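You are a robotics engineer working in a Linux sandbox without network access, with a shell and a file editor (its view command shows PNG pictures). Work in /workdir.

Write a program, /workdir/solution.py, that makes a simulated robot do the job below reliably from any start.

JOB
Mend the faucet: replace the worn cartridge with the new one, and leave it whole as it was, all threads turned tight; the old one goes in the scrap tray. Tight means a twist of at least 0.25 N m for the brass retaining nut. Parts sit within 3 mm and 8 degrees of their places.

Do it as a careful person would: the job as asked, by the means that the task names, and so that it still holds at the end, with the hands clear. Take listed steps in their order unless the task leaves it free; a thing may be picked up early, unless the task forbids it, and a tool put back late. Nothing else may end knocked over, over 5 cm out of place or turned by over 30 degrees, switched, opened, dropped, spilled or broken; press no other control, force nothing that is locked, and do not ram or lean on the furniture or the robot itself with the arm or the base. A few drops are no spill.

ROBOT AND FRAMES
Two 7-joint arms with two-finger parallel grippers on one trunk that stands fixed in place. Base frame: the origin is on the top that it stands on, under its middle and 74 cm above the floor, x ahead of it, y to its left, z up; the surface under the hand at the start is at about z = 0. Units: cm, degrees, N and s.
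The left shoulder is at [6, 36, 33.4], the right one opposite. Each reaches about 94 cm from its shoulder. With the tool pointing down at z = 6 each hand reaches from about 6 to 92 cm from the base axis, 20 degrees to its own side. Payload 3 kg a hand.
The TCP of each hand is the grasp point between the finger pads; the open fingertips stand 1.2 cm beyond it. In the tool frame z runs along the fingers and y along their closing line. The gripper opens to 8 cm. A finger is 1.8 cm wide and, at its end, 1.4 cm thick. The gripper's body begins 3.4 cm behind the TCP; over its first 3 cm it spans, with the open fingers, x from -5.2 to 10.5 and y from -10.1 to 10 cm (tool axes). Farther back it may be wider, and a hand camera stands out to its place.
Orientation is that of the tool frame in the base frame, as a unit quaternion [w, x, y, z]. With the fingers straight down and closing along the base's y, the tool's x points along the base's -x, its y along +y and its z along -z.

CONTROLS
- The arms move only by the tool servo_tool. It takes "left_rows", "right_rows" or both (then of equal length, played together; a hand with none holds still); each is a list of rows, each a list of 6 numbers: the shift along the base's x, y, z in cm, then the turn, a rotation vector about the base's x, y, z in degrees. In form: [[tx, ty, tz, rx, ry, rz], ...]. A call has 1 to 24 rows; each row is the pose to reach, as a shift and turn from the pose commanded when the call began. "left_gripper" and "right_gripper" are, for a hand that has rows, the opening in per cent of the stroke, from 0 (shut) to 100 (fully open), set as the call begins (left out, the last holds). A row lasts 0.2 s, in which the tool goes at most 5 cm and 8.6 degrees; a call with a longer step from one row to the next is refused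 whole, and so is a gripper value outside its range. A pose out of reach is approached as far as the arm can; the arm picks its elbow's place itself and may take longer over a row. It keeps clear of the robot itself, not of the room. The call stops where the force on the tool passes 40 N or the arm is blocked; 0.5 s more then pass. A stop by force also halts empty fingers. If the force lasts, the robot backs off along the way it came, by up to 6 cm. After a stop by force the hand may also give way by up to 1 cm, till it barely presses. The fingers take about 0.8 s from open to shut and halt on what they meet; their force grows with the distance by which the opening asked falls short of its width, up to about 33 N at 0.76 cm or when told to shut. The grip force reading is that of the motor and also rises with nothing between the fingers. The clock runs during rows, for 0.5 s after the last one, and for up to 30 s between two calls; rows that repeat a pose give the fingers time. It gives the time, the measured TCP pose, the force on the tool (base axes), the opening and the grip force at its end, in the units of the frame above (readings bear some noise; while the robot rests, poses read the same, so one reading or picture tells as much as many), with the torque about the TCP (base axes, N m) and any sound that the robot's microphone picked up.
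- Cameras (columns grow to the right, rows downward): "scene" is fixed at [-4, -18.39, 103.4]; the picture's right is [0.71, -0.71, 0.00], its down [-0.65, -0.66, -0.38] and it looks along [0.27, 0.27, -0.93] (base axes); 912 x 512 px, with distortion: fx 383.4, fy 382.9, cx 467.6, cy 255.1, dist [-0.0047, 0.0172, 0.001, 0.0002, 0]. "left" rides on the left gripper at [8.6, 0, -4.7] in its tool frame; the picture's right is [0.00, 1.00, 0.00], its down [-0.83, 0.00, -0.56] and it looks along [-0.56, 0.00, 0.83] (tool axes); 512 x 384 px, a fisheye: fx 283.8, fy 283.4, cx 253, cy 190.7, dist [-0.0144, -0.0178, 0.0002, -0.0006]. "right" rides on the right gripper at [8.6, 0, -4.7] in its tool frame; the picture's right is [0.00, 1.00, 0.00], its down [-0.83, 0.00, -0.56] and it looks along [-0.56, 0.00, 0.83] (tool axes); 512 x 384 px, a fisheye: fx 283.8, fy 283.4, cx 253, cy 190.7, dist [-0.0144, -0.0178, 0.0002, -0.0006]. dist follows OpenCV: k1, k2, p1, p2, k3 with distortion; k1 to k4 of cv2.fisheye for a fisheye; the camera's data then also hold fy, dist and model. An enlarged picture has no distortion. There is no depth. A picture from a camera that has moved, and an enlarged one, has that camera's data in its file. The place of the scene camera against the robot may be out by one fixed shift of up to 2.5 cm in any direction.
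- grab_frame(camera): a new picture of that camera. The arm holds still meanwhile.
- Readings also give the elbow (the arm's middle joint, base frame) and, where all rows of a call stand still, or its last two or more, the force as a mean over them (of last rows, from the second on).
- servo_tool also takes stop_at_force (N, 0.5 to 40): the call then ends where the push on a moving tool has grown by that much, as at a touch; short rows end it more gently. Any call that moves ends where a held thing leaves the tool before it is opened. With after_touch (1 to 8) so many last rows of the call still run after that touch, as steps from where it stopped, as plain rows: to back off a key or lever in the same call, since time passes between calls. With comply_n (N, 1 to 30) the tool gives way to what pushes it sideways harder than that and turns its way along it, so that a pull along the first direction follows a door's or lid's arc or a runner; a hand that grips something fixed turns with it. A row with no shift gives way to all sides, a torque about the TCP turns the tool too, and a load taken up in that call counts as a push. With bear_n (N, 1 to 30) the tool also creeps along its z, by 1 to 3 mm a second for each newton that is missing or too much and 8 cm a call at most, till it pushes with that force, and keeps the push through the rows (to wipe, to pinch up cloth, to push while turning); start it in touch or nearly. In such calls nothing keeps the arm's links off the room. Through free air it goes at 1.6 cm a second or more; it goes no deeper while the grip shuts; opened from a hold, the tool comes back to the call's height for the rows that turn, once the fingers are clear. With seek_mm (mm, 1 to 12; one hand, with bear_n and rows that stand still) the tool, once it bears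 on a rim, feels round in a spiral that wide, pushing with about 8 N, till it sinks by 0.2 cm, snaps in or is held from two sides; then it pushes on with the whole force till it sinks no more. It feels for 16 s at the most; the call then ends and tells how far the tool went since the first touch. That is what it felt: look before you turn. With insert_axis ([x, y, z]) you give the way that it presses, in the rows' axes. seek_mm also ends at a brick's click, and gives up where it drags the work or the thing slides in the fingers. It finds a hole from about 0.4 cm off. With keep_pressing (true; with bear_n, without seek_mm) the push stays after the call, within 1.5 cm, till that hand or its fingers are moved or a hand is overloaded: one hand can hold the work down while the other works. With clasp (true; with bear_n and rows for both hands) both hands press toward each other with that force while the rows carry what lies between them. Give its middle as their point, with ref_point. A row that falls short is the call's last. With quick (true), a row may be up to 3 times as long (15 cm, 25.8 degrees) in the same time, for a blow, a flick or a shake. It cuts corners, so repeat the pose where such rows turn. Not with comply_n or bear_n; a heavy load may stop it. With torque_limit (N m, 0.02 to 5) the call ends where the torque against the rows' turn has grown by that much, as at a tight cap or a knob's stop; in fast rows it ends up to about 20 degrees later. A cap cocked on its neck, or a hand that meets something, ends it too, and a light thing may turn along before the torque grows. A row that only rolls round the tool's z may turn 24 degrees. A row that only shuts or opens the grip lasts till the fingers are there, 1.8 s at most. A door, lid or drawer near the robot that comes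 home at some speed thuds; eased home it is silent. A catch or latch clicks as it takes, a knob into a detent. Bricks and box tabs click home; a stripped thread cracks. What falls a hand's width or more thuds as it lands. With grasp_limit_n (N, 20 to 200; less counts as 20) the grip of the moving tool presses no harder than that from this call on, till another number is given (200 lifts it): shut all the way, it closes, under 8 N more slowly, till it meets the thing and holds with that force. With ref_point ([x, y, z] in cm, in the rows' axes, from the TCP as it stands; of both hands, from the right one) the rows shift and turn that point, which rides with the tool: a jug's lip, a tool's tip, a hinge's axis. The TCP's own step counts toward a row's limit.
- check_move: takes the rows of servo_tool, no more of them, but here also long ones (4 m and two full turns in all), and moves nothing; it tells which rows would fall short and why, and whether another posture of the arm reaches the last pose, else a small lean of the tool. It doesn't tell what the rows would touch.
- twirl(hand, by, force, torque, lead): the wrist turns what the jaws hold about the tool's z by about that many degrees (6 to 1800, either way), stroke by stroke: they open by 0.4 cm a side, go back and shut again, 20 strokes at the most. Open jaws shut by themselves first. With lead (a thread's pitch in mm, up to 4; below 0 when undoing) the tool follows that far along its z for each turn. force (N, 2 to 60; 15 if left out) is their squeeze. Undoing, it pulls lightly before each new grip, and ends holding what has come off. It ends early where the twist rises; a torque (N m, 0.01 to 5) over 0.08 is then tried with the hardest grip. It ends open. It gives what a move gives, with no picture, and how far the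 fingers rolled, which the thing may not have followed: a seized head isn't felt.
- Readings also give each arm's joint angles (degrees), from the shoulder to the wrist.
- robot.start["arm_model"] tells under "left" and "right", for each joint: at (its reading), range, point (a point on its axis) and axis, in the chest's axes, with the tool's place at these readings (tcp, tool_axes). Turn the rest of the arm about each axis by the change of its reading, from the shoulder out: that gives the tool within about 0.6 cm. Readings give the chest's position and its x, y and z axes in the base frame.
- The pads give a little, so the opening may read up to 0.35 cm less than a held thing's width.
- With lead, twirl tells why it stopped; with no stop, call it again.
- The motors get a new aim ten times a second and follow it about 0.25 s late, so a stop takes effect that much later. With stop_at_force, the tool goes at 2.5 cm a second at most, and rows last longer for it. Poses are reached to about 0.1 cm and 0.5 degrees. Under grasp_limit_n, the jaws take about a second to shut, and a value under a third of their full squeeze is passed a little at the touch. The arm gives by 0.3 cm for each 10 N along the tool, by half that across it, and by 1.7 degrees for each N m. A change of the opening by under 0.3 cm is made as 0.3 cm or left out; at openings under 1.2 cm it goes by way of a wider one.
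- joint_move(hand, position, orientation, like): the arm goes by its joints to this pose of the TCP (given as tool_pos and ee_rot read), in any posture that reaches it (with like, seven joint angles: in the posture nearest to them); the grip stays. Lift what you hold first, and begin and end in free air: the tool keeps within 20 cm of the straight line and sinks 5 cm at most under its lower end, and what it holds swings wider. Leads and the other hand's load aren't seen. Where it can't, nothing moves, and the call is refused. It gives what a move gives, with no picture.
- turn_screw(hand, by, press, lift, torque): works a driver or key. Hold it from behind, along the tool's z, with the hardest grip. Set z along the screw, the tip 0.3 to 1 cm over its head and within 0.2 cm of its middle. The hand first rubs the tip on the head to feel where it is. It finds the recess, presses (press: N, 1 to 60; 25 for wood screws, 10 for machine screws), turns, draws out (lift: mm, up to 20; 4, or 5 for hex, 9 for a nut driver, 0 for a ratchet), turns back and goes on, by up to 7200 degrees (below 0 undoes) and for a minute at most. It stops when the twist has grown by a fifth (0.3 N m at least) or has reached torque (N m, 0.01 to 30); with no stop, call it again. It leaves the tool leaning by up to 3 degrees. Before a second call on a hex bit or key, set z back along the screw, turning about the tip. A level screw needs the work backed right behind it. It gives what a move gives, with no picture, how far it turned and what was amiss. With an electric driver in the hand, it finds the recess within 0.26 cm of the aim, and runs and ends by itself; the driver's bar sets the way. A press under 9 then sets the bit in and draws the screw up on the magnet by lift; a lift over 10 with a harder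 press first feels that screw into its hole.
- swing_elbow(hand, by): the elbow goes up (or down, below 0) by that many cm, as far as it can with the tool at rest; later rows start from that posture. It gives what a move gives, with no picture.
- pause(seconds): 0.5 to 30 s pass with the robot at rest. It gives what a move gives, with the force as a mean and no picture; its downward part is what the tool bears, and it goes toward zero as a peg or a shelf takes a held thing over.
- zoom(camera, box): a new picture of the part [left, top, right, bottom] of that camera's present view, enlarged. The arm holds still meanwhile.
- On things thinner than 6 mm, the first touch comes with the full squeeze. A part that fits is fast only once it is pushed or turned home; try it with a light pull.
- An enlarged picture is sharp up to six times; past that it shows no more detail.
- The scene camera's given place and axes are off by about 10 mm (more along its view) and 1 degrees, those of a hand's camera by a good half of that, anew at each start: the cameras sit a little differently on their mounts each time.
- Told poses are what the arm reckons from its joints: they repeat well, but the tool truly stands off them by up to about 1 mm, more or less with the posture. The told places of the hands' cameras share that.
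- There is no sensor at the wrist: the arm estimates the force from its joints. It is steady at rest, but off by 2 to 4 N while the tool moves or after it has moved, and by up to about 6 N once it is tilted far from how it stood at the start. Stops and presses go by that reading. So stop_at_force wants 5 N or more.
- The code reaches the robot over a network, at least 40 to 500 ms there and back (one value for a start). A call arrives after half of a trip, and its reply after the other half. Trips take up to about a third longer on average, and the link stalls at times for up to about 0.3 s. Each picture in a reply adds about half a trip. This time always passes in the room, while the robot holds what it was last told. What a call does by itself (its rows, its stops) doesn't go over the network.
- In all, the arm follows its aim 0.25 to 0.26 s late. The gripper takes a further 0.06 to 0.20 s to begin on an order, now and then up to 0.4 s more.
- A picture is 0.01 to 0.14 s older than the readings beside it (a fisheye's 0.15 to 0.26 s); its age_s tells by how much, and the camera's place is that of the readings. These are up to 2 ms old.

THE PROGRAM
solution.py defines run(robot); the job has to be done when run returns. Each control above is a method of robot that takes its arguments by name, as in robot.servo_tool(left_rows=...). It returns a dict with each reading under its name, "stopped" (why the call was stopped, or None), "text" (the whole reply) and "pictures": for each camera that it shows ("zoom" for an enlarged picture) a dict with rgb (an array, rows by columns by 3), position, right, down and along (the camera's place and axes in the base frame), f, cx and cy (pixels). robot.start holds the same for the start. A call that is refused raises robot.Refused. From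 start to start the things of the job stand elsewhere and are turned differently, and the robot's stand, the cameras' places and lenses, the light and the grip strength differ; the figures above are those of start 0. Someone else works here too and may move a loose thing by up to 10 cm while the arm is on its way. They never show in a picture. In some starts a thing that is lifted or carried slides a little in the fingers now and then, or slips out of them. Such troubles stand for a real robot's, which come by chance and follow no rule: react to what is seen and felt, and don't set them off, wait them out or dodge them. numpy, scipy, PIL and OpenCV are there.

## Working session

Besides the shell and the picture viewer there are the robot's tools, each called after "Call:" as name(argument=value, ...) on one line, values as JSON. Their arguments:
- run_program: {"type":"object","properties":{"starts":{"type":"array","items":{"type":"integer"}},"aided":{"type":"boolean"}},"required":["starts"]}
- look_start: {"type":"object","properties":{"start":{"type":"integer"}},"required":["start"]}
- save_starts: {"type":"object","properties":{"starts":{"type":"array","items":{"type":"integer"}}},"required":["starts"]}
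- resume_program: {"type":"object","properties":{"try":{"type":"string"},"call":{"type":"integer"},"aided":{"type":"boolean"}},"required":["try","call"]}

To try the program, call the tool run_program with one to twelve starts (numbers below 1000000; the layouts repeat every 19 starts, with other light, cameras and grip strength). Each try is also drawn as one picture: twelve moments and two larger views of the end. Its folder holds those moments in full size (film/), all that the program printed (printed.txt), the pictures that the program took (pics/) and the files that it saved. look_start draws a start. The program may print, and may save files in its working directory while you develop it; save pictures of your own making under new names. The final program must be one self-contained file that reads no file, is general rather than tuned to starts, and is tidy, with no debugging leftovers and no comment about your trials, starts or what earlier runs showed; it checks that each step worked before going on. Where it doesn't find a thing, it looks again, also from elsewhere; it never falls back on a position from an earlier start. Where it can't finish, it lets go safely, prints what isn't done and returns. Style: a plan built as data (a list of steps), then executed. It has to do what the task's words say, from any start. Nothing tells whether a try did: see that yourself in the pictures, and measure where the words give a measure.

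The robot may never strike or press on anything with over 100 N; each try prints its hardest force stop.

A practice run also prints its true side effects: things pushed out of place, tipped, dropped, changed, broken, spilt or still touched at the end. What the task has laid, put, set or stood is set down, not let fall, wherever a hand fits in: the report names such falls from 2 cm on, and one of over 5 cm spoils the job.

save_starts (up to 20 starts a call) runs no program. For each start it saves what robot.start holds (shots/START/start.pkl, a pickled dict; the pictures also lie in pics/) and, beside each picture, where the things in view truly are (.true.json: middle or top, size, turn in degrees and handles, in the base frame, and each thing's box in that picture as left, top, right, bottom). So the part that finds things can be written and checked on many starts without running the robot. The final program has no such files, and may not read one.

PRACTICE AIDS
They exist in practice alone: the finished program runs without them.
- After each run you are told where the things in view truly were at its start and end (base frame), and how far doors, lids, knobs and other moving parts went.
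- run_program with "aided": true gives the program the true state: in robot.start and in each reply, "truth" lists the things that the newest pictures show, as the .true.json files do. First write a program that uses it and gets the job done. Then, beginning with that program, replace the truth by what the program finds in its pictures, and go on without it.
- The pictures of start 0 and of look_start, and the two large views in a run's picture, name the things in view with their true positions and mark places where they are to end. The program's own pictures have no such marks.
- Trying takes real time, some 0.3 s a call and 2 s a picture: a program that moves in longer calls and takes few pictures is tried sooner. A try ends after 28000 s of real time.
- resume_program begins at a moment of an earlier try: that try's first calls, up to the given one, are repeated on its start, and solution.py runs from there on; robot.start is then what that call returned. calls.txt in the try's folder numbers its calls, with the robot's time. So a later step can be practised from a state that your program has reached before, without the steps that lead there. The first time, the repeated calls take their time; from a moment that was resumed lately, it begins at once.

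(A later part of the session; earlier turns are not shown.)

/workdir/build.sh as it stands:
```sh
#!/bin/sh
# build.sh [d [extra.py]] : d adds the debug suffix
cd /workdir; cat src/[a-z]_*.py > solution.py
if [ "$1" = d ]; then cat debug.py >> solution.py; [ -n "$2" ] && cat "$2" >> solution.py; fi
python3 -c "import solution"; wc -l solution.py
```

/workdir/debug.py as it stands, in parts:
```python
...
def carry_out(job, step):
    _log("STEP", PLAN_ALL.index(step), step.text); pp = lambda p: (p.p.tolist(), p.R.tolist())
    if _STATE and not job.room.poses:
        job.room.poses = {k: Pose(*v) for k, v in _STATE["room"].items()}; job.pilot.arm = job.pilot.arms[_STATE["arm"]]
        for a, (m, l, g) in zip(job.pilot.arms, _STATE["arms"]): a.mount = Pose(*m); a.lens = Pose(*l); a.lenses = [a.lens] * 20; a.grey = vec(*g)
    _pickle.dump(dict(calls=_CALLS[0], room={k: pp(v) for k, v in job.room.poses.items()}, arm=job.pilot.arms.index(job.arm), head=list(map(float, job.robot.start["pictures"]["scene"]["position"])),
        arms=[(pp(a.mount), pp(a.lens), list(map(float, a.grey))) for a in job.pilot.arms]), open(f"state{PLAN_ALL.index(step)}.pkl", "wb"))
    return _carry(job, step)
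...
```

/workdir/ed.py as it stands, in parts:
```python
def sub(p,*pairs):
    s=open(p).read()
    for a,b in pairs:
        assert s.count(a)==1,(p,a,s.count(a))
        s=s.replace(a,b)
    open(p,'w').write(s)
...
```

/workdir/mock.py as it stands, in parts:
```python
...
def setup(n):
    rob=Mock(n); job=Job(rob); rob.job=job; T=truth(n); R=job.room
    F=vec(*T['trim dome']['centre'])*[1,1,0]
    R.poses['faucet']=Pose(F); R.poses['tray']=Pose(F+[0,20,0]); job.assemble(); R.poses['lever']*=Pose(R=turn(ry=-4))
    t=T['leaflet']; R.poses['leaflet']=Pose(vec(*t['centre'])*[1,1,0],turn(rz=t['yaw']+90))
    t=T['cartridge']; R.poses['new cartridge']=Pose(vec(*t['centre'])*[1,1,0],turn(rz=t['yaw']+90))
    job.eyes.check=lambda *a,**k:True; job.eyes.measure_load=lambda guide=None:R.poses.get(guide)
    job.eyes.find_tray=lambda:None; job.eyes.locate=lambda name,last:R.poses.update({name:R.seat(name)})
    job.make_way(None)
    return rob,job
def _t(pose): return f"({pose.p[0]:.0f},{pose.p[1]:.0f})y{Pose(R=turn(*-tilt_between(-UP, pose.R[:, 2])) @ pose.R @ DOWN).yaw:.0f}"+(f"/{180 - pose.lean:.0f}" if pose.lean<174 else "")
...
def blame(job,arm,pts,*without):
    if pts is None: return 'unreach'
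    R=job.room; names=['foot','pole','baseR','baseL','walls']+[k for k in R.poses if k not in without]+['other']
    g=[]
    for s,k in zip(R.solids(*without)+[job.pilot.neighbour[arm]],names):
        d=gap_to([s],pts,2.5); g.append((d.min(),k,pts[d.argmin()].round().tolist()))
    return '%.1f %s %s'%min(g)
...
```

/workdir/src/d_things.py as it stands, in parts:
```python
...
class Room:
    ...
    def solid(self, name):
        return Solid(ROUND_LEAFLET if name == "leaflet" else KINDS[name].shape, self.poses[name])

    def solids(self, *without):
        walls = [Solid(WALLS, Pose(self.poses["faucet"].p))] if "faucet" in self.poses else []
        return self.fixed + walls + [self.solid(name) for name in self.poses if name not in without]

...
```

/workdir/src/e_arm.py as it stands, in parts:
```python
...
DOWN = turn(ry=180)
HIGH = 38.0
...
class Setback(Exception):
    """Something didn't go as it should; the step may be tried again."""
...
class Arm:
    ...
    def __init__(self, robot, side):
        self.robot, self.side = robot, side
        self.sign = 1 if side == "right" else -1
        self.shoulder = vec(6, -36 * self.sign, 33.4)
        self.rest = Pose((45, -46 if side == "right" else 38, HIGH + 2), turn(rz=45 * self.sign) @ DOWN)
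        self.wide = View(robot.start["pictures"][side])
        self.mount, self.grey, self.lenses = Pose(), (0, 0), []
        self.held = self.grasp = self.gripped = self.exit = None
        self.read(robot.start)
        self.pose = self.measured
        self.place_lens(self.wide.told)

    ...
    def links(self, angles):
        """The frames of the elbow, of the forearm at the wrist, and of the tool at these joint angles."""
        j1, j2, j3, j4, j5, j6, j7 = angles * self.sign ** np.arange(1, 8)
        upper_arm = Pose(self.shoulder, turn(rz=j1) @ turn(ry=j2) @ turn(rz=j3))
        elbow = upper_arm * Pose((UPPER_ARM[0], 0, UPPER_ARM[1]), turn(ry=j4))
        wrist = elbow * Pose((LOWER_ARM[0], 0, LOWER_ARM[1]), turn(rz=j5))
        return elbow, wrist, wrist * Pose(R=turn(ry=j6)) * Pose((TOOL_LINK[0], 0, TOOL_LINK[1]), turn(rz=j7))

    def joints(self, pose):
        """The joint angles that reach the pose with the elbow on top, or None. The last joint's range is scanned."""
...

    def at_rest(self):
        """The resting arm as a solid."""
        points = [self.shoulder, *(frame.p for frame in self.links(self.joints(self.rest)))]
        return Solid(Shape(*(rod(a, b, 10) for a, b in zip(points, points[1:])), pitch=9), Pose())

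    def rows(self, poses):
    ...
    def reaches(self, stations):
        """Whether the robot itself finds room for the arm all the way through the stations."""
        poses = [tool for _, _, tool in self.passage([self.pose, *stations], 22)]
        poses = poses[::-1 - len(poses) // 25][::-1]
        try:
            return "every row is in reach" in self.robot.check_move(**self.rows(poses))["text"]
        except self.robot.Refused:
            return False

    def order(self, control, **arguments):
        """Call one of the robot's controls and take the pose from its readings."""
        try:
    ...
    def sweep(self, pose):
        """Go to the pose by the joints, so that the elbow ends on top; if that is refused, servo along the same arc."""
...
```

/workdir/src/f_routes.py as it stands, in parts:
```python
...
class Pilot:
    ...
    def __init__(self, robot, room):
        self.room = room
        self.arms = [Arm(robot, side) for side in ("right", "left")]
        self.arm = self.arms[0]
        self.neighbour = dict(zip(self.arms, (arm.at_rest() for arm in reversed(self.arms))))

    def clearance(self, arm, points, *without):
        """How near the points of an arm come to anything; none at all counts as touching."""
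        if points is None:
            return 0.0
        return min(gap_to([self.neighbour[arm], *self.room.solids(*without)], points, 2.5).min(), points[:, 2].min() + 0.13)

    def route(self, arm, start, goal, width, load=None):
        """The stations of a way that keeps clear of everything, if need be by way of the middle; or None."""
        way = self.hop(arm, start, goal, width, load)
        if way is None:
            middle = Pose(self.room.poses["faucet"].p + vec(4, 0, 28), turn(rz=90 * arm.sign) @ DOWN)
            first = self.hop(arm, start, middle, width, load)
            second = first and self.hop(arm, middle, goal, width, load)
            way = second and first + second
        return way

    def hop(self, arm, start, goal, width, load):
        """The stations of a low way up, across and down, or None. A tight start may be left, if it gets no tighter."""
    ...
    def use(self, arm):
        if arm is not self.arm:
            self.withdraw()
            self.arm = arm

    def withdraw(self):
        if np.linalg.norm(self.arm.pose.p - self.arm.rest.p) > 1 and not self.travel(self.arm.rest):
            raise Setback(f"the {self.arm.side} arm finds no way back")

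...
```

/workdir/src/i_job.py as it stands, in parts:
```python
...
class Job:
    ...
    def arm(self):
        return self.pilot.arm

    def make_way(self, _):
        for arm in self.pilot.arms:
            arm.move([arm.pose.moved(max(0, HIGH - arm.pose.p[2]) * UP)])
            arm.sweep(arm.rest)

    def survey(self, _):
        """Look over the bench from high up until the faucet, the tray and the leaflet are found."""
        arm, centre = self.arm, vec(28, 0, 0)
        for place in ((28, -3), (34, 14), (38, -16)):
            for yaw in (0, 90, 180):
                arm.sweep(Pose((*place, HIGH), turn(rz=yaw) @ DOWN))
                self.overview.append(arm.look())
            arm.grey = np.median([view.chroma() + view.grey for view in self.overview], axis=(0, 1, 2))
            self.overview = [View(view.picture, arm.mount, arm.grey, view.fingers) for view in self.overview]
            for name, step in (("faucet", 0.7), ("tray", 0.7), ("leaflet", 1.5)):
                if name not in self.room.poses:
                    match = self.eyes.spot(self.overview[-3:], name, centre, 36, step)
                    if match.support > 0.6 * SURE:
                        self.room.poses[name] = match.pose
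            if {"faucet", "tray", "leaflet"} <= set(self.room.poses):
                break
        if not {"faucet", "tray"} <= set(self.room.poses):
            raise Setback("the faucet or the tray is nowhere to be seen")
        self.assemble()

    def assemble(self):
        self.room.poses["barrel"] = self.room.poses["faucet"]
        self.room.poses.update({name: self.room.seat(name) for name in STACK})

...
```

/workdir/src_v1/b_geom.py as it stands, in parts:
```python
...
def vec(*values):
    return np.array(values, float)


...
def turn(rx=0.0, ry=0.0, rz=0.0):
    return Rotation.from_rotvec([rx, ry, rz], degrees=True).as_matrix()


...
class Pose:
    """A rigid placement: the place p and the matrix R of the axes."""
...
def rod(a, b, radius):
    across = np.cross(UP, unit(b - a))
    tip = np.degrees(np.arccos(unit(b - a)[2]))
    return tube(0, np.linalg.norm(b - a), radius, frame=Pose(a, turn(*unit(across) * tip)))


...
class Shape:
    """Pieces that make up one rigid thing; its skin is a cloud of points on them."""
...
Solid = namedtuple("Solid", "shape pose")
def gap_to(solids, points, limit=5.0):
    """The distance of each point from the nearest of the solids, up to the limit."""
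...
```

```bash
cd /workdir && cat ed.py && cat > e1.py <<'EOF'
from ed import *
sub('src/e_arm.py',
('''        self.rest = Pose((45, -46 if side == "right" else 38, HIGH + 2), turn(rz=45 * self.sign) @ DOWN)
''','''        self.choose_rest(-46 if side == "right" else 38)
'''),
('''    def at_rest(self):
        """The resting arm as a solid."""
        points = [self.shoulder, *(frame.p for frame in self.links(self.joints(self.rest)))]
        return Solid(Shape(*(rod(a, b, 10) for a, b in zip(points, points[1:])), pitch=9), Pose())
''','''    def choose_rest(self, y):
        """Set the pose in which the arm waits, and the solid that it makes there."""
        self.rest = Pose((45, y, HIGH + 2), turn(rz=45 * self.sign) @ DOWN)
        points = [self.shoulder, *(frame.p for frame in self.links(self.joints(self.rest)))]
        self.at_rest = Solid(Shape(*(rod(a, b, 10) for a, b in zip(points, points[1:])), pitch=9), Pose())
'''))
sub('src/f_routes.py',
('''        self.arm = self.arms[0]
        self.neighbour = dict(zip(self.arms, (arm.at_rest() for arm in reversed(self.arms))))
''','''        self.arm, self.trail = self.arms[0], []
'''),
('''        return min(gap_to([self.neighbour[arm], *self.room.solids(*without)], points, 2.5).min(), points[:, 2].min() + 0.13)
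''','''        solids = [other.at_rest for other in self.arms if other is not arm] + self.room.solids(*without)
        return min(gap_to(solids, points, 2.5).min(), points[:, 2].min() + 0.13)
'''),
('''        """The stations of a way that keeps clear of everything, if need be by way of the middle; or None."""
        way = self.hop(arm, start, goal, width, load)
        if way is None:
            middle = Pose(self.room.poses["faucet"].p + vec(4, 0, 28), turn(rz=90 * arm.sign) @ DOWN)
            first = self.hop(arm, start, middle, width, load)
            second = first and self.hop(arm, middle, goal, width, load)
            way = second and first + second
        return way
''','''        """The stations of a way that keeps clear of everything, or None.

        If need be it leads over the faucet, or back to a station by which the arm has come.
        """
        way = self.hop(arm, start, goal, width, load)
        middle = Pose(self.room.poses["faucet"].p + vec(4, 0, 28), turn(rz=90 * arm.sign) @ DOWN)
        for station in [middle, *(self.trail if start is self.arm.pose else [])]:
            if way is None:
                second = self.hop(arm, station, goal, width, load)
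                first = second and self.hop(arm, start, station, width, load)
                way = first and first + second
        return way
'''),
('''            self.withdraw()
            self.arm = arm
''','''            self.withdraw()
            self.arm, self.trail = arm, []
'''),
('''            return False
        for station in way:
''','''            return False
        self.trail = [arm.pose, *way[:-1]][::-1]
        for station in way:
'''))
sub('src/i_job.py',
('''            raise Setback("the faucet or the tray is nowhere to be seen")
        self.assemble()
''','''            raise Setback("the faucet or the tray is nowhere to be seen")
        self.assemble()
        left = self.pilot.arms[1]
        left.choose_rest(self.room.poses["faucet"].p[1] + 47)
        left.sweep(left.rest)
'''))
sub('mock.py',("[job.pilot.neighbour[arm]]","[o.at_rest for o in job.pilot.arms if o is not arm]"),
("    job.make_way(None)\n","    job.pilot.arms[1].choose_rest(F[1]+47); job.make_way(None)\n"))
sub('debug.py',("job.pilot.arm = job.pilot.arms[_STATE[\"arm\"]]\n","job.pilot.arm = job.pilot.arms[_STATE[\"arm\"]]; job.pilot.arms[1].choose_rest(_STATE.get(\"rest\", 38))\n"),
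("dict(calls=_CALLS[0], room=","dict(calls=_CALLS[0], rest=float(job.pilot.arms[1].rest.p[1]), room="))
EOF
python3 e1.py && time sh allmock.sh
```

```text
def sub(p,*pairs):
    s=open(p).read()
    for a,b in pairs:
        assert s.count(a)==1,(p,a,s.count(a))
        s=s.replace(a,b)
    open(p,'w').write(s)
def cut(p,start,end,new):
    s=open(p).read(); a=s.index(start); b=s.index(end,a) if end else len(s)
    open(p,'w').write(s[:a]+new+s[b:])
L 0 | lev L (33,5)y0 | dom L (33,-2)y-165 | nut L (33,12)y165 | rin L (20,-15)y15 | wor R (22,0)y90>(22,20)y90 | new L (8,-16)y-165/15>(22,0)y180/15 | rin L (22,0)y150 | nut L (22,0)y165 | nut L (22,0)y-45 | dom L (22,0)y-15 | lev L (22,0)y180 calls 231
L 1 | lev L (28,10)y-45 | dom L (10,-20)y-90 | nut L (28,0)y-150 | rin L (28,-25)y-90 | wor 6s R (18,0)y90>(18,20)y90 | new L (18,-15)y-148/15>(18,0)y180/15 | rin L (18,0)y165 | nut L (18,0)y165 | nut L (18,-0)y-45 | dom L (18,0)y-90 | lev L (18,0)y180 calls 228
L 2 | lev L (13,-15)y135 | dom L (33,0)y-30 | nut L (33,10)y-150 | rin L (20,-28)y165 | wor 6s R (22,-5)y90/15>(22,15)y90/15 | new R (12,-4)y14/15>(22,-5)y90/15 | rin L (22,-5)y165 | nut L (22,-5)y165 | nut L (22,-5)y-45 | dom L (22,-5)y150 | lev L (22,-5)y180 calls 227
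L 3 | lev L (33,10)y-45 | dom L (33,18)y-30 | nut L (10,-18)y165 | rin L (20,-25)y165 | wor 8s R (22,0)y90>(22,20)y90 | new L (19,-14)y-19>(22,0)y0 | rin L (22,0)y-15 | nut L (22,0)y-75 | nut L (22,0)y-45 | dom L (22,0)y-90 | lev L (22,0)y180 calls 229
L 4 | lev L (33,5)y0 | dom L (33,-8)y-165 | nut L (33,12)y165 | rin L (10,-18)y150 | wor 9s R (22,0)y90>(22,20)y90 | new L (21,-18)y155/15>(22,-0)y-90/15 | rin L (22,0)y-75 | nut L (22,0)y-75 | nut L (22,0)y-45 | dom L (22,0)y-30 | lev L (22,0)y180 calls 230
L 5 | lev L (33,5)y0 | dom L (33,-2)y-165 | nut L (33,12)y165 | rin L (36,-12)y-165 | wor 6s R (22,0)y90>(22,20)y90 | new L (14,-18)y170>(22,0)y180 | rin L (22,0)y150 | nut L (22,0)y165 | nut L (22,0)y-45 | dom L (22,0)y-15 | lev L (22,0)y180 calls 229
L 6 | lev R (10,18)y180 | dom R (16,-2)y30 | nut R (33,25)y-0 | rin R (33,-15)y75 | wor 6s R (22,10)y90/15>(22,30)y90/15 | new L (13,-17)y4/15>(22,10)y-90/15 | rin R (22,10)y30 | nut R (22,10)y45 | nut R (22,10)y-165 | dom R (22,10)y165 | lev R (22,10)y180 calls 223
L 7 | lev L (23,-25)y180 | dom L (33,-25)y150 | nut L (40,28)y-105 | rin L (28,-32)y165 | wor 7s R (22,0)y90>(22,20)y90 | new L (15,-17)y175>(22,0)y180 | rin L (22,0)y-120 | nut L (22,0)y165 | nut L (22,0)y-45 | dom L (22,0)y-105 | lev L (22,0)y180 calls 226
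L 8 | lev R (33,15)y0 | dom R (33,8)y-165 | nut R (13,20)y90 | rin R (16,-2)y30 | wor 8s R (22,10)y0/15>(22,30)y0/15 | new L (13,-18)y-150/30>(22,10)y180/30 | rin R (22,10)y-150 | nut 8s R (22,10)y105 | nut R (22,10)y-165 | dom R (22,10)y15 | lev R (22,10)y180 calls 230
L 9 | lev L (38,-12)y-135 | dom L (20,-25)y165 | nut L (40,-20)y165 | rin L (33,-25)y150 | wor R (22,0)y90>(22,20)y90 | new L (15,-16)y-133>(22,0)y-0 | rin L (22,0)y-30 | nut L (22,0)y-45 | nut L (22,0)y-45 | dom L (22,0)y-45 | lev L (22,0)y180 calls 228
L 10 | lev L (16,-12)y0 | dom L (16,-20)y-60 | nut R (10,18)y45 | rin R (33,25)y-30 | wor R (22,0)y0>(22,20)y0 | new L (25,-21)y-128/15>(22,0)y0/15 | rin R (22,0)y135 | nut R (22,0)y135 | nut R (22,0)y-165 | dom L (22,0)y-165 | lev L (22,0)y180 calls 235
L 11 | lev L (33,5)y0 | dom L (33,-2)y-165 | nut L (16,-12)y165 | rin L (33,12)y165 | wor 5s R (22,0)y90>(22,20)y90 | new R (12,-3)y38/15>(22,0)y180/15 | rin R (22,0)y105 | nut L (22,0)y165 | nut L (22,0)y-45 | dom L (22,0)y-15 | lev L (22,0)y180 calls 230
L 12 | lev L (33,-5)y0 | dom L (33,-12)y-150 | nut L (33,2)y165 | rin L (13,0)y180 | wor L (22,-10)y-90/15>(22,10)y-90/15 | new L (13,-12)y-136/15>(22,-10)y-0/15 | rin L (22,-10)y135 | nut L (22,-10)y165 | nut L (22,-10)y-45 | dom L (22,-10)y-15 | lev L (22,-10)y180 calls 224
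L 13 | lev R (28,15)y180 | dom R (28,8)y-150 | nut R (28,22)y45 | rin R (36,-15)y45 | wor 6s R (18,5)y90>(18,25)y135 | new L (11,-11)y-44/15>(18,5)y-90/15 | rin R (18,5)y45 | nut R (18,5)y15 | nut R (18,5)y-165 | dom R (18,5)y165 | lev R (18,5)y180 calls 224
L 14 | lev R (28,15)y45 | dom R (30,-8)y-150 | nut R (38,-2)y45 | rin R (28,25)y45 | wor 6s R (18,5)y90>(18,25)y135 | new R (28,4)y46>(18,5)y180 | rin R (18,5)y135 | nut R (18,5)y75 | nut R (18,5)y-165 | dom R (18,5)y15 | lev R (18,5)y180 calls 224
L 15 | lev R (33,15)y0 | dom R (33,8)y-165 | nut R (13,0)y180 | rin R (13,20)y165 | wor 7s R (22,10)y180/15>(22,30)y0/15 | new L (26,-7)y-149/15>(22,10)y-90/15 | rin R (22,10)y60 | nut R (22,10)y45 | nut R (22,10)y-165 | dom R (22,10)y15 | lev R (22,10)y180 calls 226
L 16 | lev R (28,10)y0 | dom R (28,2)y-165 | nut R (28,18)y45 | rin R (30,-8)y-150 | wor 7s R (18,5)y180>(18,25)y135 | new Ln (12,-23)y113/15>(18,5)y-75/15 | rin R (18,5)y15 | nut R (18,5)y45 | nut R (18,5)y-165 | dom R (18,5)y15 | lev R (18,5)y180 calls 226
L 17 | lev L (10,-18)y180 | dom L (33,-15)y-165 | nut L (33,5)y165 | rin L (13,0)y180 | wor L (22,-10)y-90/15>(22,10)y-90/15 | new L (34,-5)y-161>(22,-10)y-0 | rin L (22,-10)y135 | nut L (22,-10)y165 | nut L (22,-10)y-45 | dom L (22,-10)y-150 | lev L (22,-10)y180 calls 221
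L 18 | lev R (33,10)y0 | dom R (13,15)y15 | nut R (33,18)y45 | rin R (33,2)y-150 | wor R (22,5)y180>(22,25)y180 | new L (12,-12)y164/15>(22,5)y180/15 | rin R (22,5)y30 | nut R (22,5)y15 | nut R (22,5)y-165 | dom R (22,5)y180 | lev R (22,5)y180 calls 228
real	4m36.129s
user	7m48.312s
sys	0m14.508s
```

```bash
cd /workdir && ./build.sh d
```

```text
1627 solution.py
```

Call:
run_program(starts=[38,39,23,25,29,30,31,32,33,34,35,37], aided=true)

```text
start 38: the program ran to its end; ended at 775 s after 448 calls; force stops 0; side effects: none; picture: runs/034_start38/film.png
truly, at the start (base frame, cm): cartridge middle [8.4, -16.1, 3.4], turned -75.0 degrees; faucet lever middle [19.2, 0.0, 14.8], turned -90.0 degrees; trim dome middle [22.5, 0.0, 11.9], turned -90.0 degrees; scrap tray top [22.5, 20.0, 0.4], turned -90.0 degrees; leaflet middle [52.1, 20.3, 13.3], turned -85.0 degrees
truly, at the end (base frame, cm): cartridge middle [22.2, 0.0, 11.9], turned -91.0 degrees; faucet lever middle [19.1, 0.1, 14.8], turned -91.0 degrees; trim dome middle [22.5, 0.0, 11.9], turned -90.0 degrees; worn cartridge middle [22.5, 20.2, 3.8], turned -91.0 degrees; scrap tray top [22.5, 20.0, 0.4], turned -90.0 degrees; leaflet middle [52.1, 20.3, 13.3], turned -85.0 degrees
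The faucet is mended.

start 39: the program ran to its end; ended at 809 s after 450 calls; force stops 0; side effects: none; picture: runs/034_start39/film.png
truly, at the start (base frame, cm): cartridge middle [18.3, -14.8, 3.4], turned -58.0 degrees; faucet lever middle [14.2, 0.0, 14.8], turned -90.0 degrees; trim dome middle [17.5, 0.0, 11.9], turned -90.0 degrees; scrap tray top [17.5, 20.0, 0.4], turned -90.0 degrees; leaflet middle [44.9, 1.7, 13.3], turned -100.0 degrees
truly, at the end (base frame, cm): cartridge middle [17.2, 0.0, 11.9], turned -88.0 degrees; pressure ring middle [17.4, -0.1, 11.6], turned -87.0 degrees; faucet lever middle [30.3, 7.6, 1.1], turned 43.0 degrees; brass retaining nut middle [28.2, -5.8, 1.3], turned 136.0 degrees; trim dome middle [28.0, -25.1, 1.6], turned -136.0 degrees; worn cartridge middle [17.5, 20.0, 3.8], turned -91.0 degrees; scrap tray top [17.5, 20.0, 0.4], turned -90.0 degrees
put in the new cartridge: the new cartridge slipped out of the fingers
put on the ring: the ring doesn't go home
put on the nut: the hand met something on its way to the nut
put on the nut: no hand can move the nut
put on the nut: no hand can move the nut
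Not done: put on the nut; tighten the nut; snap on the dome; put on the lever; take the hands away

start 23: the program ran to its end; ended at 912 s after 504 calls; force stops 0; side effects: none; picture: runs/034_start23/film.png
truly, at the start (base frame, cm): cartridge middle [20.6, -17.9, 3.4], turned 155.0 degrees; faucet lever middle [19.2, 0.0, 14.8], turned -90.0 degrees; trim dome middle [22.5, 0.0, 11.9], turned -90.0 degrees; scrap tray top [22.5, 20.0, 0.4], turned -90.0 degrees; leaflet middle [55.1, 16.7, 13.3], turned -106.0 degrees; scrap tray middle [22.5, 20.0, 1.5], turned -90.0 degrees
truly, at the end (base frame, cm): cartridge middle [22.3, 0.1, 11.9], turned -89.0 degrees; faucet lever middle [19.1, 0.1, 14.8], turned -89.0 degrees; trim dome middle [22.5, 0.0, 11.9], turned 107.0 degrees; worn cartridge middle [22.5, 20.2, 3.8], turned -91.0 degrees; scrap tray top [22.5, 20.0, 0.4], turned -90.0 degrees; leaflet middle [55.1, 16.7, 13.3], turned -106.0 degrees
put in the new cartridge: the new cartridge slipped out of the fingers
snap on the dome: the dome slipped out of the fingers
The faucet is mended.

start 25: the program ran to its end; ended at 309 s after 241 calls; force stops 0; side effects: none; picture: runs/034_start25/film.png
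truly, at the start (base frame, cm): cartridge middle [12.6, -16.7, 3.4], turned 4.0 degrees; faucet lever middle [19.2, 10.0, 14.8], turned -90.0 degrees; trim dome middle [22.5, 10.0, 11.9], turned -90.0 degrees; scrap tray top [22.5, 30.0, 0.4], turned -90.0 degrees; leaflet middle [46.7, 14.4, 13.3], turned -105.0 degrees; scrap tray middle [22.5, 30.0, 1.5], turned -90.0 degrees
truly, at the end (base frame, cm): cartridge middle [12.6, -16.7, 3.4], turned 4.0 degrees; faucet lever middle [19.2, 10.0, 14.8], turned -90.0 degrees; trim dome middle [22.5, 10.0, 11.9], turned -90.0 degrees; scrap tray top [22.5, 30.0, 0.4], turned -90.0 degrees
take off the lever: no hand can move the lever
take off the lever: no hand can move the lever
take off the lever: no hand can move the lever
Not done: take off the lever; take off the dome; unscrew the nut; take off the ring; put the worn cartridge in the tray; put in the new cartridge; put on the ring; put on the nut; tighten the nut; snap on the dome; put on the lever; take the hands away

start 29: the program ran to its end; ended at 571 s after 346 calls; force stops 0; side effects: none; picture: runs/034_start29/film.png
truly, at the start (base frame, cm): cartridge middle [24.8, -20.9, 3.4], turned 142.0 degrees; faucet lever middle [19.2, 0.0, 14.8], turned -90.0 degrees; trim dome middle [22.5, 0.0, 11.9], turned -90.0 degrees; scrap tray top [22.5, 20.0, 0.4], turned -90.0 degrees; leaflet middle [46.6, -3.0, 13.3], turned -85.0 degrees
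truly, at the end (base frame, cm): cartridge middle [22.2, 0.0, 11.9], turned -91.0 degrees; pressure ring middle [37.9, 25.0, 0.5], turned 41.0 degrees; faucet lever middle [18.7, -12.6, 1.1], turned 88.0 degrees; brass retaining nut middle [30.4, -27.4, 1.3], turned -138.0 degrees; trim dome middle [15.4, -20.0, 1.6], turned -135.0 degrees; worn cartridge middle [22.5, 20.3, 3.8], turned -90.0 degrees; scrap tray top [22.5, 20.0, 0.4], turned -90.0 degrees
put on the ring: the ring slipped out of the fingers
put on the ring: no hand can move the ring
put on the ring: no hand can move the ring
Not done: put on the ring; put on the nut; tighten the nut; snap on the dome; put on the lever; take the hands away

start 30: the program ran to its end; ended at 411 s after 227 calls; force stops 1, the hardest at 40 N; side effects: none; picture: runs/034_start30/film.png
truly, at the start (base frame, cm): cartridge middle [12.1, -3.1, 3.4], turned 128.0 degrees; faucet lever middle [19.2, 0.0, 14.8], turned -90.0 degrees; trim dome middle [22.5, 0.0, 11.9], turned -90.0 degrees; scrap tray top [22.5, 20.0, 0.4], turned -90.0 degrees; leaflet middle [54.1, 21.7, 13.3], turned -96.0 degrees; scrap tray middle [22.5, 20.0, 1.5], turned -90.0 degrees
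truly, at the end (base frame, cm): cartridge middle [12.1, -3.1, 3.4], turned 128.0 degrees; pressure ring middle [22.5, 0.0, 11.6], turned -90.0 degrees; faucet lever middle [36.4, 4.9, 1.1], turned 88.0 degrees; brass retaining nut middle [22.5, 0.0, 11.7], turned -39.0 degrees; trim dome middle [33.1, -2.5, 1.6], turned 90.0 degrees; worn cartridge middle [22.3, 0.0, 11.9], turned -90.0 degrees; scrap tray top [22.5, 20.0, 0.4], turned -90.0 degrees; leaflet middle [54.1, 21.7, 13.3], turned -96.0 degrees
unscrew the nut: the nut doesn't come off its thread: the force on the tool passed its limit at 40 N (the readings are from after the stop); the commanded pose is now the measured one
unscrew the nut: the nut doesn't come off its thread: it turns too hard, or the strokes slip, at about 1.36 N m
unscrew the nut: the nut doesn't come off its thread: it turns too hard, or the strokes slip, at about 1.55 N m
Not done: unscrew the nut; take off the ring; put the worn cartridge in the tray; put in the new cartridge; put on the ring; put on the nut; tighten the nut; snap on the dome; put on the lever; take the hands away

start 31: the program ran to its end; ended at 478 s after 300 calls; force stops 0; side effects: none; picture: runs/034_start31/film.png
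truly, at the start (base frame, cm): cartridge middle [12.7, -12.1, 3.4], turned 134.0 degrees; faucet lever middle [19.2, -10.0, 14.8], turned -90.0 degrees; trim dome middle [22.5, -10.0, 11.9], turned -90.0 degrees; scrap tray top [22.5, 10.0, 0.4], turned -90.0 degrees; leaflet middle [55.4, 9.6, 13.3], turned -97.0 degrees
truly, at the end (base frame, cm): cartridge middle [6.9, -12.2, 1.9], turned 99.0 degrees; pressure ring middle [35.4, -22.5, 0.5], turned -26.0 degrees; faucet lever middle [36.3, -5.0, 1.1], turned 89.0 degrees; brass retaining nut middle [32.9, 2.5, 1.3], turned 90.0 degrees; trim dome middle [32.9, -12.4, 1.6], turned 135.0 degrees; worn cartridge middle [21.3, 9.3, 3.8], turned -92.0 degrees; scrap tray top [22.5, 10.0, 0.4], turned -90.0 degrees; leaflet middle [55.4, 9.6, 13.3], turned -97.0 degrees
put in the new cartridge: the new cartridge slipped out of the fingers
put in the new cartridge: no hand can move the new cartridge
put in the new cartridge: no hand can move the new cartridge
Not done: put in the new cartridge; put on the ring; put on the nut; tighten the nut; snap on the dome; put on the lever; take the hands away

start 32: the program ran to its end; ended at 959 s after 626 calls; force stops 0; side effects: none; picture: runs/034_start32/film.png
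truly, at the start (base frame, cm): cartridge middle [11.4, -11.3, 3.4], turned -44.0 degrees; faucet lever middle [14.2, 5.0, 14.8], turned -90.0 degrees; trim dome middle [17.5, 5.0, 11.9], turned -90.0 degrees; scrap tray top [17.5, 25.0, 0.4], turned -90.0 degrees; leaflet middle [46.4, 12.3, 13.3], turned -106.0 degrees
truly, at the end (base frame, cm): cartridge middle [17.3, 5.1, 11.9], turned -89.0 degrees; faucet lever middle [14.2, 5.0, 14.8], turned -89.0 degrees; trim dome middle [17.5, 5.0, 11.9], turned -89.0 degrees; worn cartridge middle [17.5, 23.7, 3.8], turned 178.0 degrees; scrap tray top [17.5, 25.0, 0.4], turned -90.0 degrees
put in the new cartridge: the new cartridge isn't where it was
The faucet is mended.

start 33: the program ran to its end; ended at 930 s after 651 calls; force stops 0; side effects: none; picture: runs/034_start33/film.png
truly, at the start (base frame, cm): cartridge middle [28.2, 4.3, 3.4], turned 136.0 degrees; faucet lever middle [14.2, 5.0, 14.8], turned -90.0 degrees; trim dome middle [17.5, 5.0, 11.9], turned -90.0 degrees; scrap tray top [17.5, 25.0, 0.4], turned -90.0 degrees; leaflet middle [48.0, 24.8, 13.3], turned -98.0 degrees
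truly, at the end (base frame, cm): cartridge middle [28.2, 5.1, 3.4], turned -98.0 degrees; pressure ring middle [35.5, 10.1, 0.5], turned -89.0 degrees; faucet lever middle [30.4, 17.1, 1.1], turned 130.0 degrees; brass retaining nut middle [30.6, -7.4, 1.3], turned 10.0 degrees; trim dome middle [35.5, 0.0, 1.6], turned 90.0 degrees; worn cartridge middle [17.7, 23.5, 3.8], turned 90.0 degrees; scrap tray top [17.5, 25.0, 0.4], turned -90.0 degrees; leaflet middle [56.2, 23.4, 13.3], turned -80.0 degrees
take off the dome: the dome doesn't come to stand where it should
put the worn cartridge in the tray: there is no way on with the worn cartridge
put in the new cartridge: the new cartridge doesn't go home
put in the new cartridge: the new cartridge doesn't go home
put in the new cartridge: the new cartridge doesn't go home
Not done: put in the new cartridge; put on the ring; put on the nut; tighten the nut; snap on the dome; put on the lever; take the hands away

start 34: the simulator could not run this start; take another

start 35: the program ran to its end; ended at 1032 s after 666 calls; force stops 0; side effects: none; picture: runs/034_start35/film.png
truly, at the start (base frame, cm): cartridge middle [12.2, -23.4, 3.4], turned 98.0 degrees; faucet lever middle [14.2, 5.0, 14.8], turned -90.0 degrees; trim dome middle [17.5, 5.0, 11.9], turned -90.0 degrees; scrap tray top [17.5, 25.0, 0.4], turned -90.0 degrees; leaflet middle [50.9, 15.9, 13.3], turned -90.0 degrees
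truly, at the end (base frame, cm): cartridge middle [17.4, 5.0, 11.9], turned -91.0 degrees; faucet lever middle [14.2, 5.1, 14.8], turned -91.0 degrees; trim dome middle [17.5, 5.0, 11.9], turned 82.0 degrees; worn cartridge middle [19.1, 25.3, 3.8], turned 90.0 degrees; scrap tray top [17.5, 25.0, 0.4], turned -90.0 degrees
snap on the dome: the dome isn't where it was
The faucet is mended.

start 37: the program ran to its end; ended at 906 s after 484 calls; force stops 0; side effects: none; picture: runs/034_start37/film.png
truly, at the start (base frame, cm): cartridge middle [11.7, -11.9, 3.4], turned -106.0 degrees; faucet lever middle [19.2, 5.0, 14.8], turned -90.0 degrees; trim dome middle [22.5, 5.0, 11.9], turned -90.0 degrees; scrap tray top [22.5, 25.0, 0.4], turned -90.0 degrees; leaflet middle [51.1, 7.2, 13.3], turned -103.0 degrees
truly, at the end (base frame, cm): cartridge middle [22.4, 5.0, 11.9], turned -91.0 degrees; faucet lever middle [19.3, 5.1, 14.8], turned -91.0 degrees; trim dome middle [22.5, 5.0, 11.8], turned -86.0 degrees; worn cartridge middle [22.3, 25.0, 3.8], turned -90.0 degrees; scrap tray top [22.5, 25.0, 0.4], turned -90.0 degrees
The faucet is mended.
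```

```bash
cd /workdir && cat lg.sh && ./lg.sh 034_start39 190 | sed -n '/STEP 10/,$p' | head -120
```

```text
#!/bin/sh
# lg.sh RUN_start : condensed log
grep -v " j[0-9][0-9][0-9] " /workdir/runs/$1*/log.txt | sed -e "s/the force on the tool changed by as much as was asked.*/TOUCH/; s/\['stops so far[^]]*\]//; s/, 'stops so far[^]]*//; s/servo_tool/servo/; s/the commanded pose.* \[/[/" | cut -c1-${2:-200}
[270 1153s] STEP 10 put in the new cartridge
[275 1164s]  plan new cartridge (5 calls): left w1.0 pick [ 18.54 -14.6    6.18] y-147 l15 -> [17.52 -0.   14.79] y179 l15
[284 1185s]    servo left p=[18.56, -14.6, 6.28] F=[0.4, 1.7, 1.1] Tz=0.16 w=0.94   
[286 1194s]    servo left p=[18.55, -14.64, 10.26] F=[1.5, 0.7, -1.4] Tz=-0.03 w=0.0 stopped in row 5 (left hand): the held thing left the tool; the commanded pose is now the measured one  
[286 1194s] !! put in the new cartridge: the new cartridge slipped out of the fingers
[302 1234s]     check: left hand would fall short: row 1, 2, 3 (row 1: the arm would meet the other arm; short by 0.4 cm and 7.0 degrees; another posture of the arm reaches the last pose)
[303 1236s]     check: left hand would fall short: row 1, 2, 3 (row 1: the arm would meet the other arm; short by 0.6 cm and 7.0 degrees; another posture of the arm reaches the last pose)
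[304 1239s]     check: left hand would fall short: row 1, 2, 3 (row 1: the arm would meet the other arm; short by 1.8 cm and 19.0 degrees; another posture of the arm reaches the last pose)
[306 1241s]  plan new cartridge (5 calls): left w2.3 pick [ 18.21 -15.76   4.14] y-180 l30 -> [17.52 -0.   12.79] y149 l30
[315 1257s]    servo left p=[18.22, -15.85, 4.18] F=[-0.1, 0.5, 2.5] Tz=0.01 w=2.24   
[332 1306s]    servo left p=[17.59, -0.0, 12.66] F=[0.5, 1.1, 0.4] Tz=0.19 w=2.24 stopped in row 3 (left hand): TOUCH
[336 1314s] STEP 11 put on the ring
[338 1324s]  plan ring (2 calls): left w3.6 pick [ 35.56 -29.97   1.42] y-151 l0 -> [17.52 -0.   12.52] y164 l0
[349 1360s]    servo left p=[35.56, -30.05, 1.44] F=[1.3, 1.7, 0.4] Tz=0.12 w=3.52   
[364 1426s]    servo left p=[17.57, -0.05, 12.99] F=[1.5, 1.2, 1.5] Tz=0.13 w=3.48 stopped in row 22 (left hand): TOUCH
[365 1445s]    servo left p=[17.39, 0.2, 13.01] F=[1.6, -0.3, -0.8] Tz=-0.02 w=3.48 stopped in row 8 (left hand): it sank and bears again, or is held from two sides; [-0.16, 0.26, 0.05]']
[365 1445s] !! put on the ring: the ring doesn't go home
[367 1454s]     check: left hand would fall short: row 4 (row 4: the arm would meet the robot's body; short by 6.0 cm and 0.0 degrees; no clear posture reaches the last pose from here; it do
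[368 1457s]     check: left hand would fall short: row 2, 3 (row 2: the arm would meet the other arm; short by 0.4 cm and 0.0 degrees; no clear posture reaches the last pose from here; it do
[369 1459s]     check: left hand would fall short: row 2, 3 (row 2: the arm would meet the other arm; short by 0.7 cm and 2.0 degrees; no clear posture reaches the last pose from here; it do
[370 1461s]     check: left hand would fall short: row 2, 3 (row 2: the arm would meet the other arm; short by 0.6 cm and 1.0 degrees; another posture of the arm reaches the last pose)
[371 1463s]     check: left hand would fall short: row 3, 4 (row 3: the arm would meet the other arm; short by 0.8 cm and 4.0 degrees; no clear posture reaches the last pose from here; it do
[372 1465s]     check: left hand would fall short: row 2, 3 (row 2: the arm would meet the other arm; short by 0.8 cm and 5.0 degrees; no clear posture reaches the last pose from here; it do
[373 1468s]     check: left hand would fall short: row 3, 4 (row 3: the arm would meet the other arm; short by 0.8 cm and 7.0 degrees; no clear posture reaches the last pose from here; it do
[374 1471s]     check: left hand would fall short: row 3, 4 (row 3: the arm would meet the other arm; short by 2.0 cm and 8.0 degrees; no clear posture reaches the last pose from here; it do
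[375 1474s]     check: left hand would fall short: row 2, 3 (row 2: the arm would meet the other arm; short by 3.2 cm and 6.0 degrees; no clear posture reaches the last pose from here; it do
[376 1476s]     check: left hand would fall short: row 2, 3 (row 2: the arm would meet the other arm; short by 3.1 cm and 6.0 degrees; no clear posture reaches the last pose from here; it do
[377 1479s]     check: left hand would fall short: row 2, 3 (row 2: the arm would meet the other arm; short by 3.3 cm and 13.0 degrees; no clear posture reaches the last pose from here; it d
[378 1482s]     check: left hand would fall short: row 2, 3 (row 2: the arm would meet the other arm; short by 3.5 cm and 19.0 degrees; no clear posture reaches the last pose from here; it d
[385 1503s]    servo left p=[35.57, -30.03, 1.92] F=[1.6, 1.3, 1.2] Tz=0.08 w=3.48 stopped in row 9 (left hand): TOUCH
[391 1514s]  plan ring (2 calls): left w3.6 pick [ 35.59 -29.95   1.44] y-77 l0 -> [17.52 -0.   12.52] y-121 l0
[401 1538s]    servo left p=[35.48, -30.0, 1.42] F=[0.8, 1.2, -0.5] Tz=0.02 w=3.54   
[417 1609s]    servo left p=[17.43, -0.03, 12.52] F=[2.3, 0.5, 0.7] Tz=0.01 w=3.52 stopped in row 2 (left hand): TOUCH
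[421 1619s] STEP 12 put on the nut
[423 1622s]  plan nut (2 calls): left w5.15 pick [28.03  0.05  2.2 ] y-150 l0 -> [17.52 -0.   12.2 ] y164 l0
[432 1638s]    servo left p=[28.01, -0.06, 3.76] F=[1.7, 0.4, 0.7] Tz=0.0 w=6.72 stopped in row 7 (left hand): TOUCH
[432 1638s] !! put on the nut: the hand met something on its way to the nut
[447 1668s]  plan nut (0 calls): None
[447 1671s]  plan nut (0 calls): None
[447 1673s]  plan nut (0 calls): None
[447 1673s] !! put on the nut: no hand can move the nut
[447 1673s]  plan nut (0 calls): None
[447 1677s]  plan nut (0 calls): None
[447 1679s]  plan nut (0 calls): None
[447 1679s] !! put on the nut: no hand can move the nut
[447 1679s] STEP 16 take the hands away
[450 1697s] !! Not done: put on the nut; tighten the nut; snap on the dome; put on the lever; take the hands away
[450 1697s] end
```

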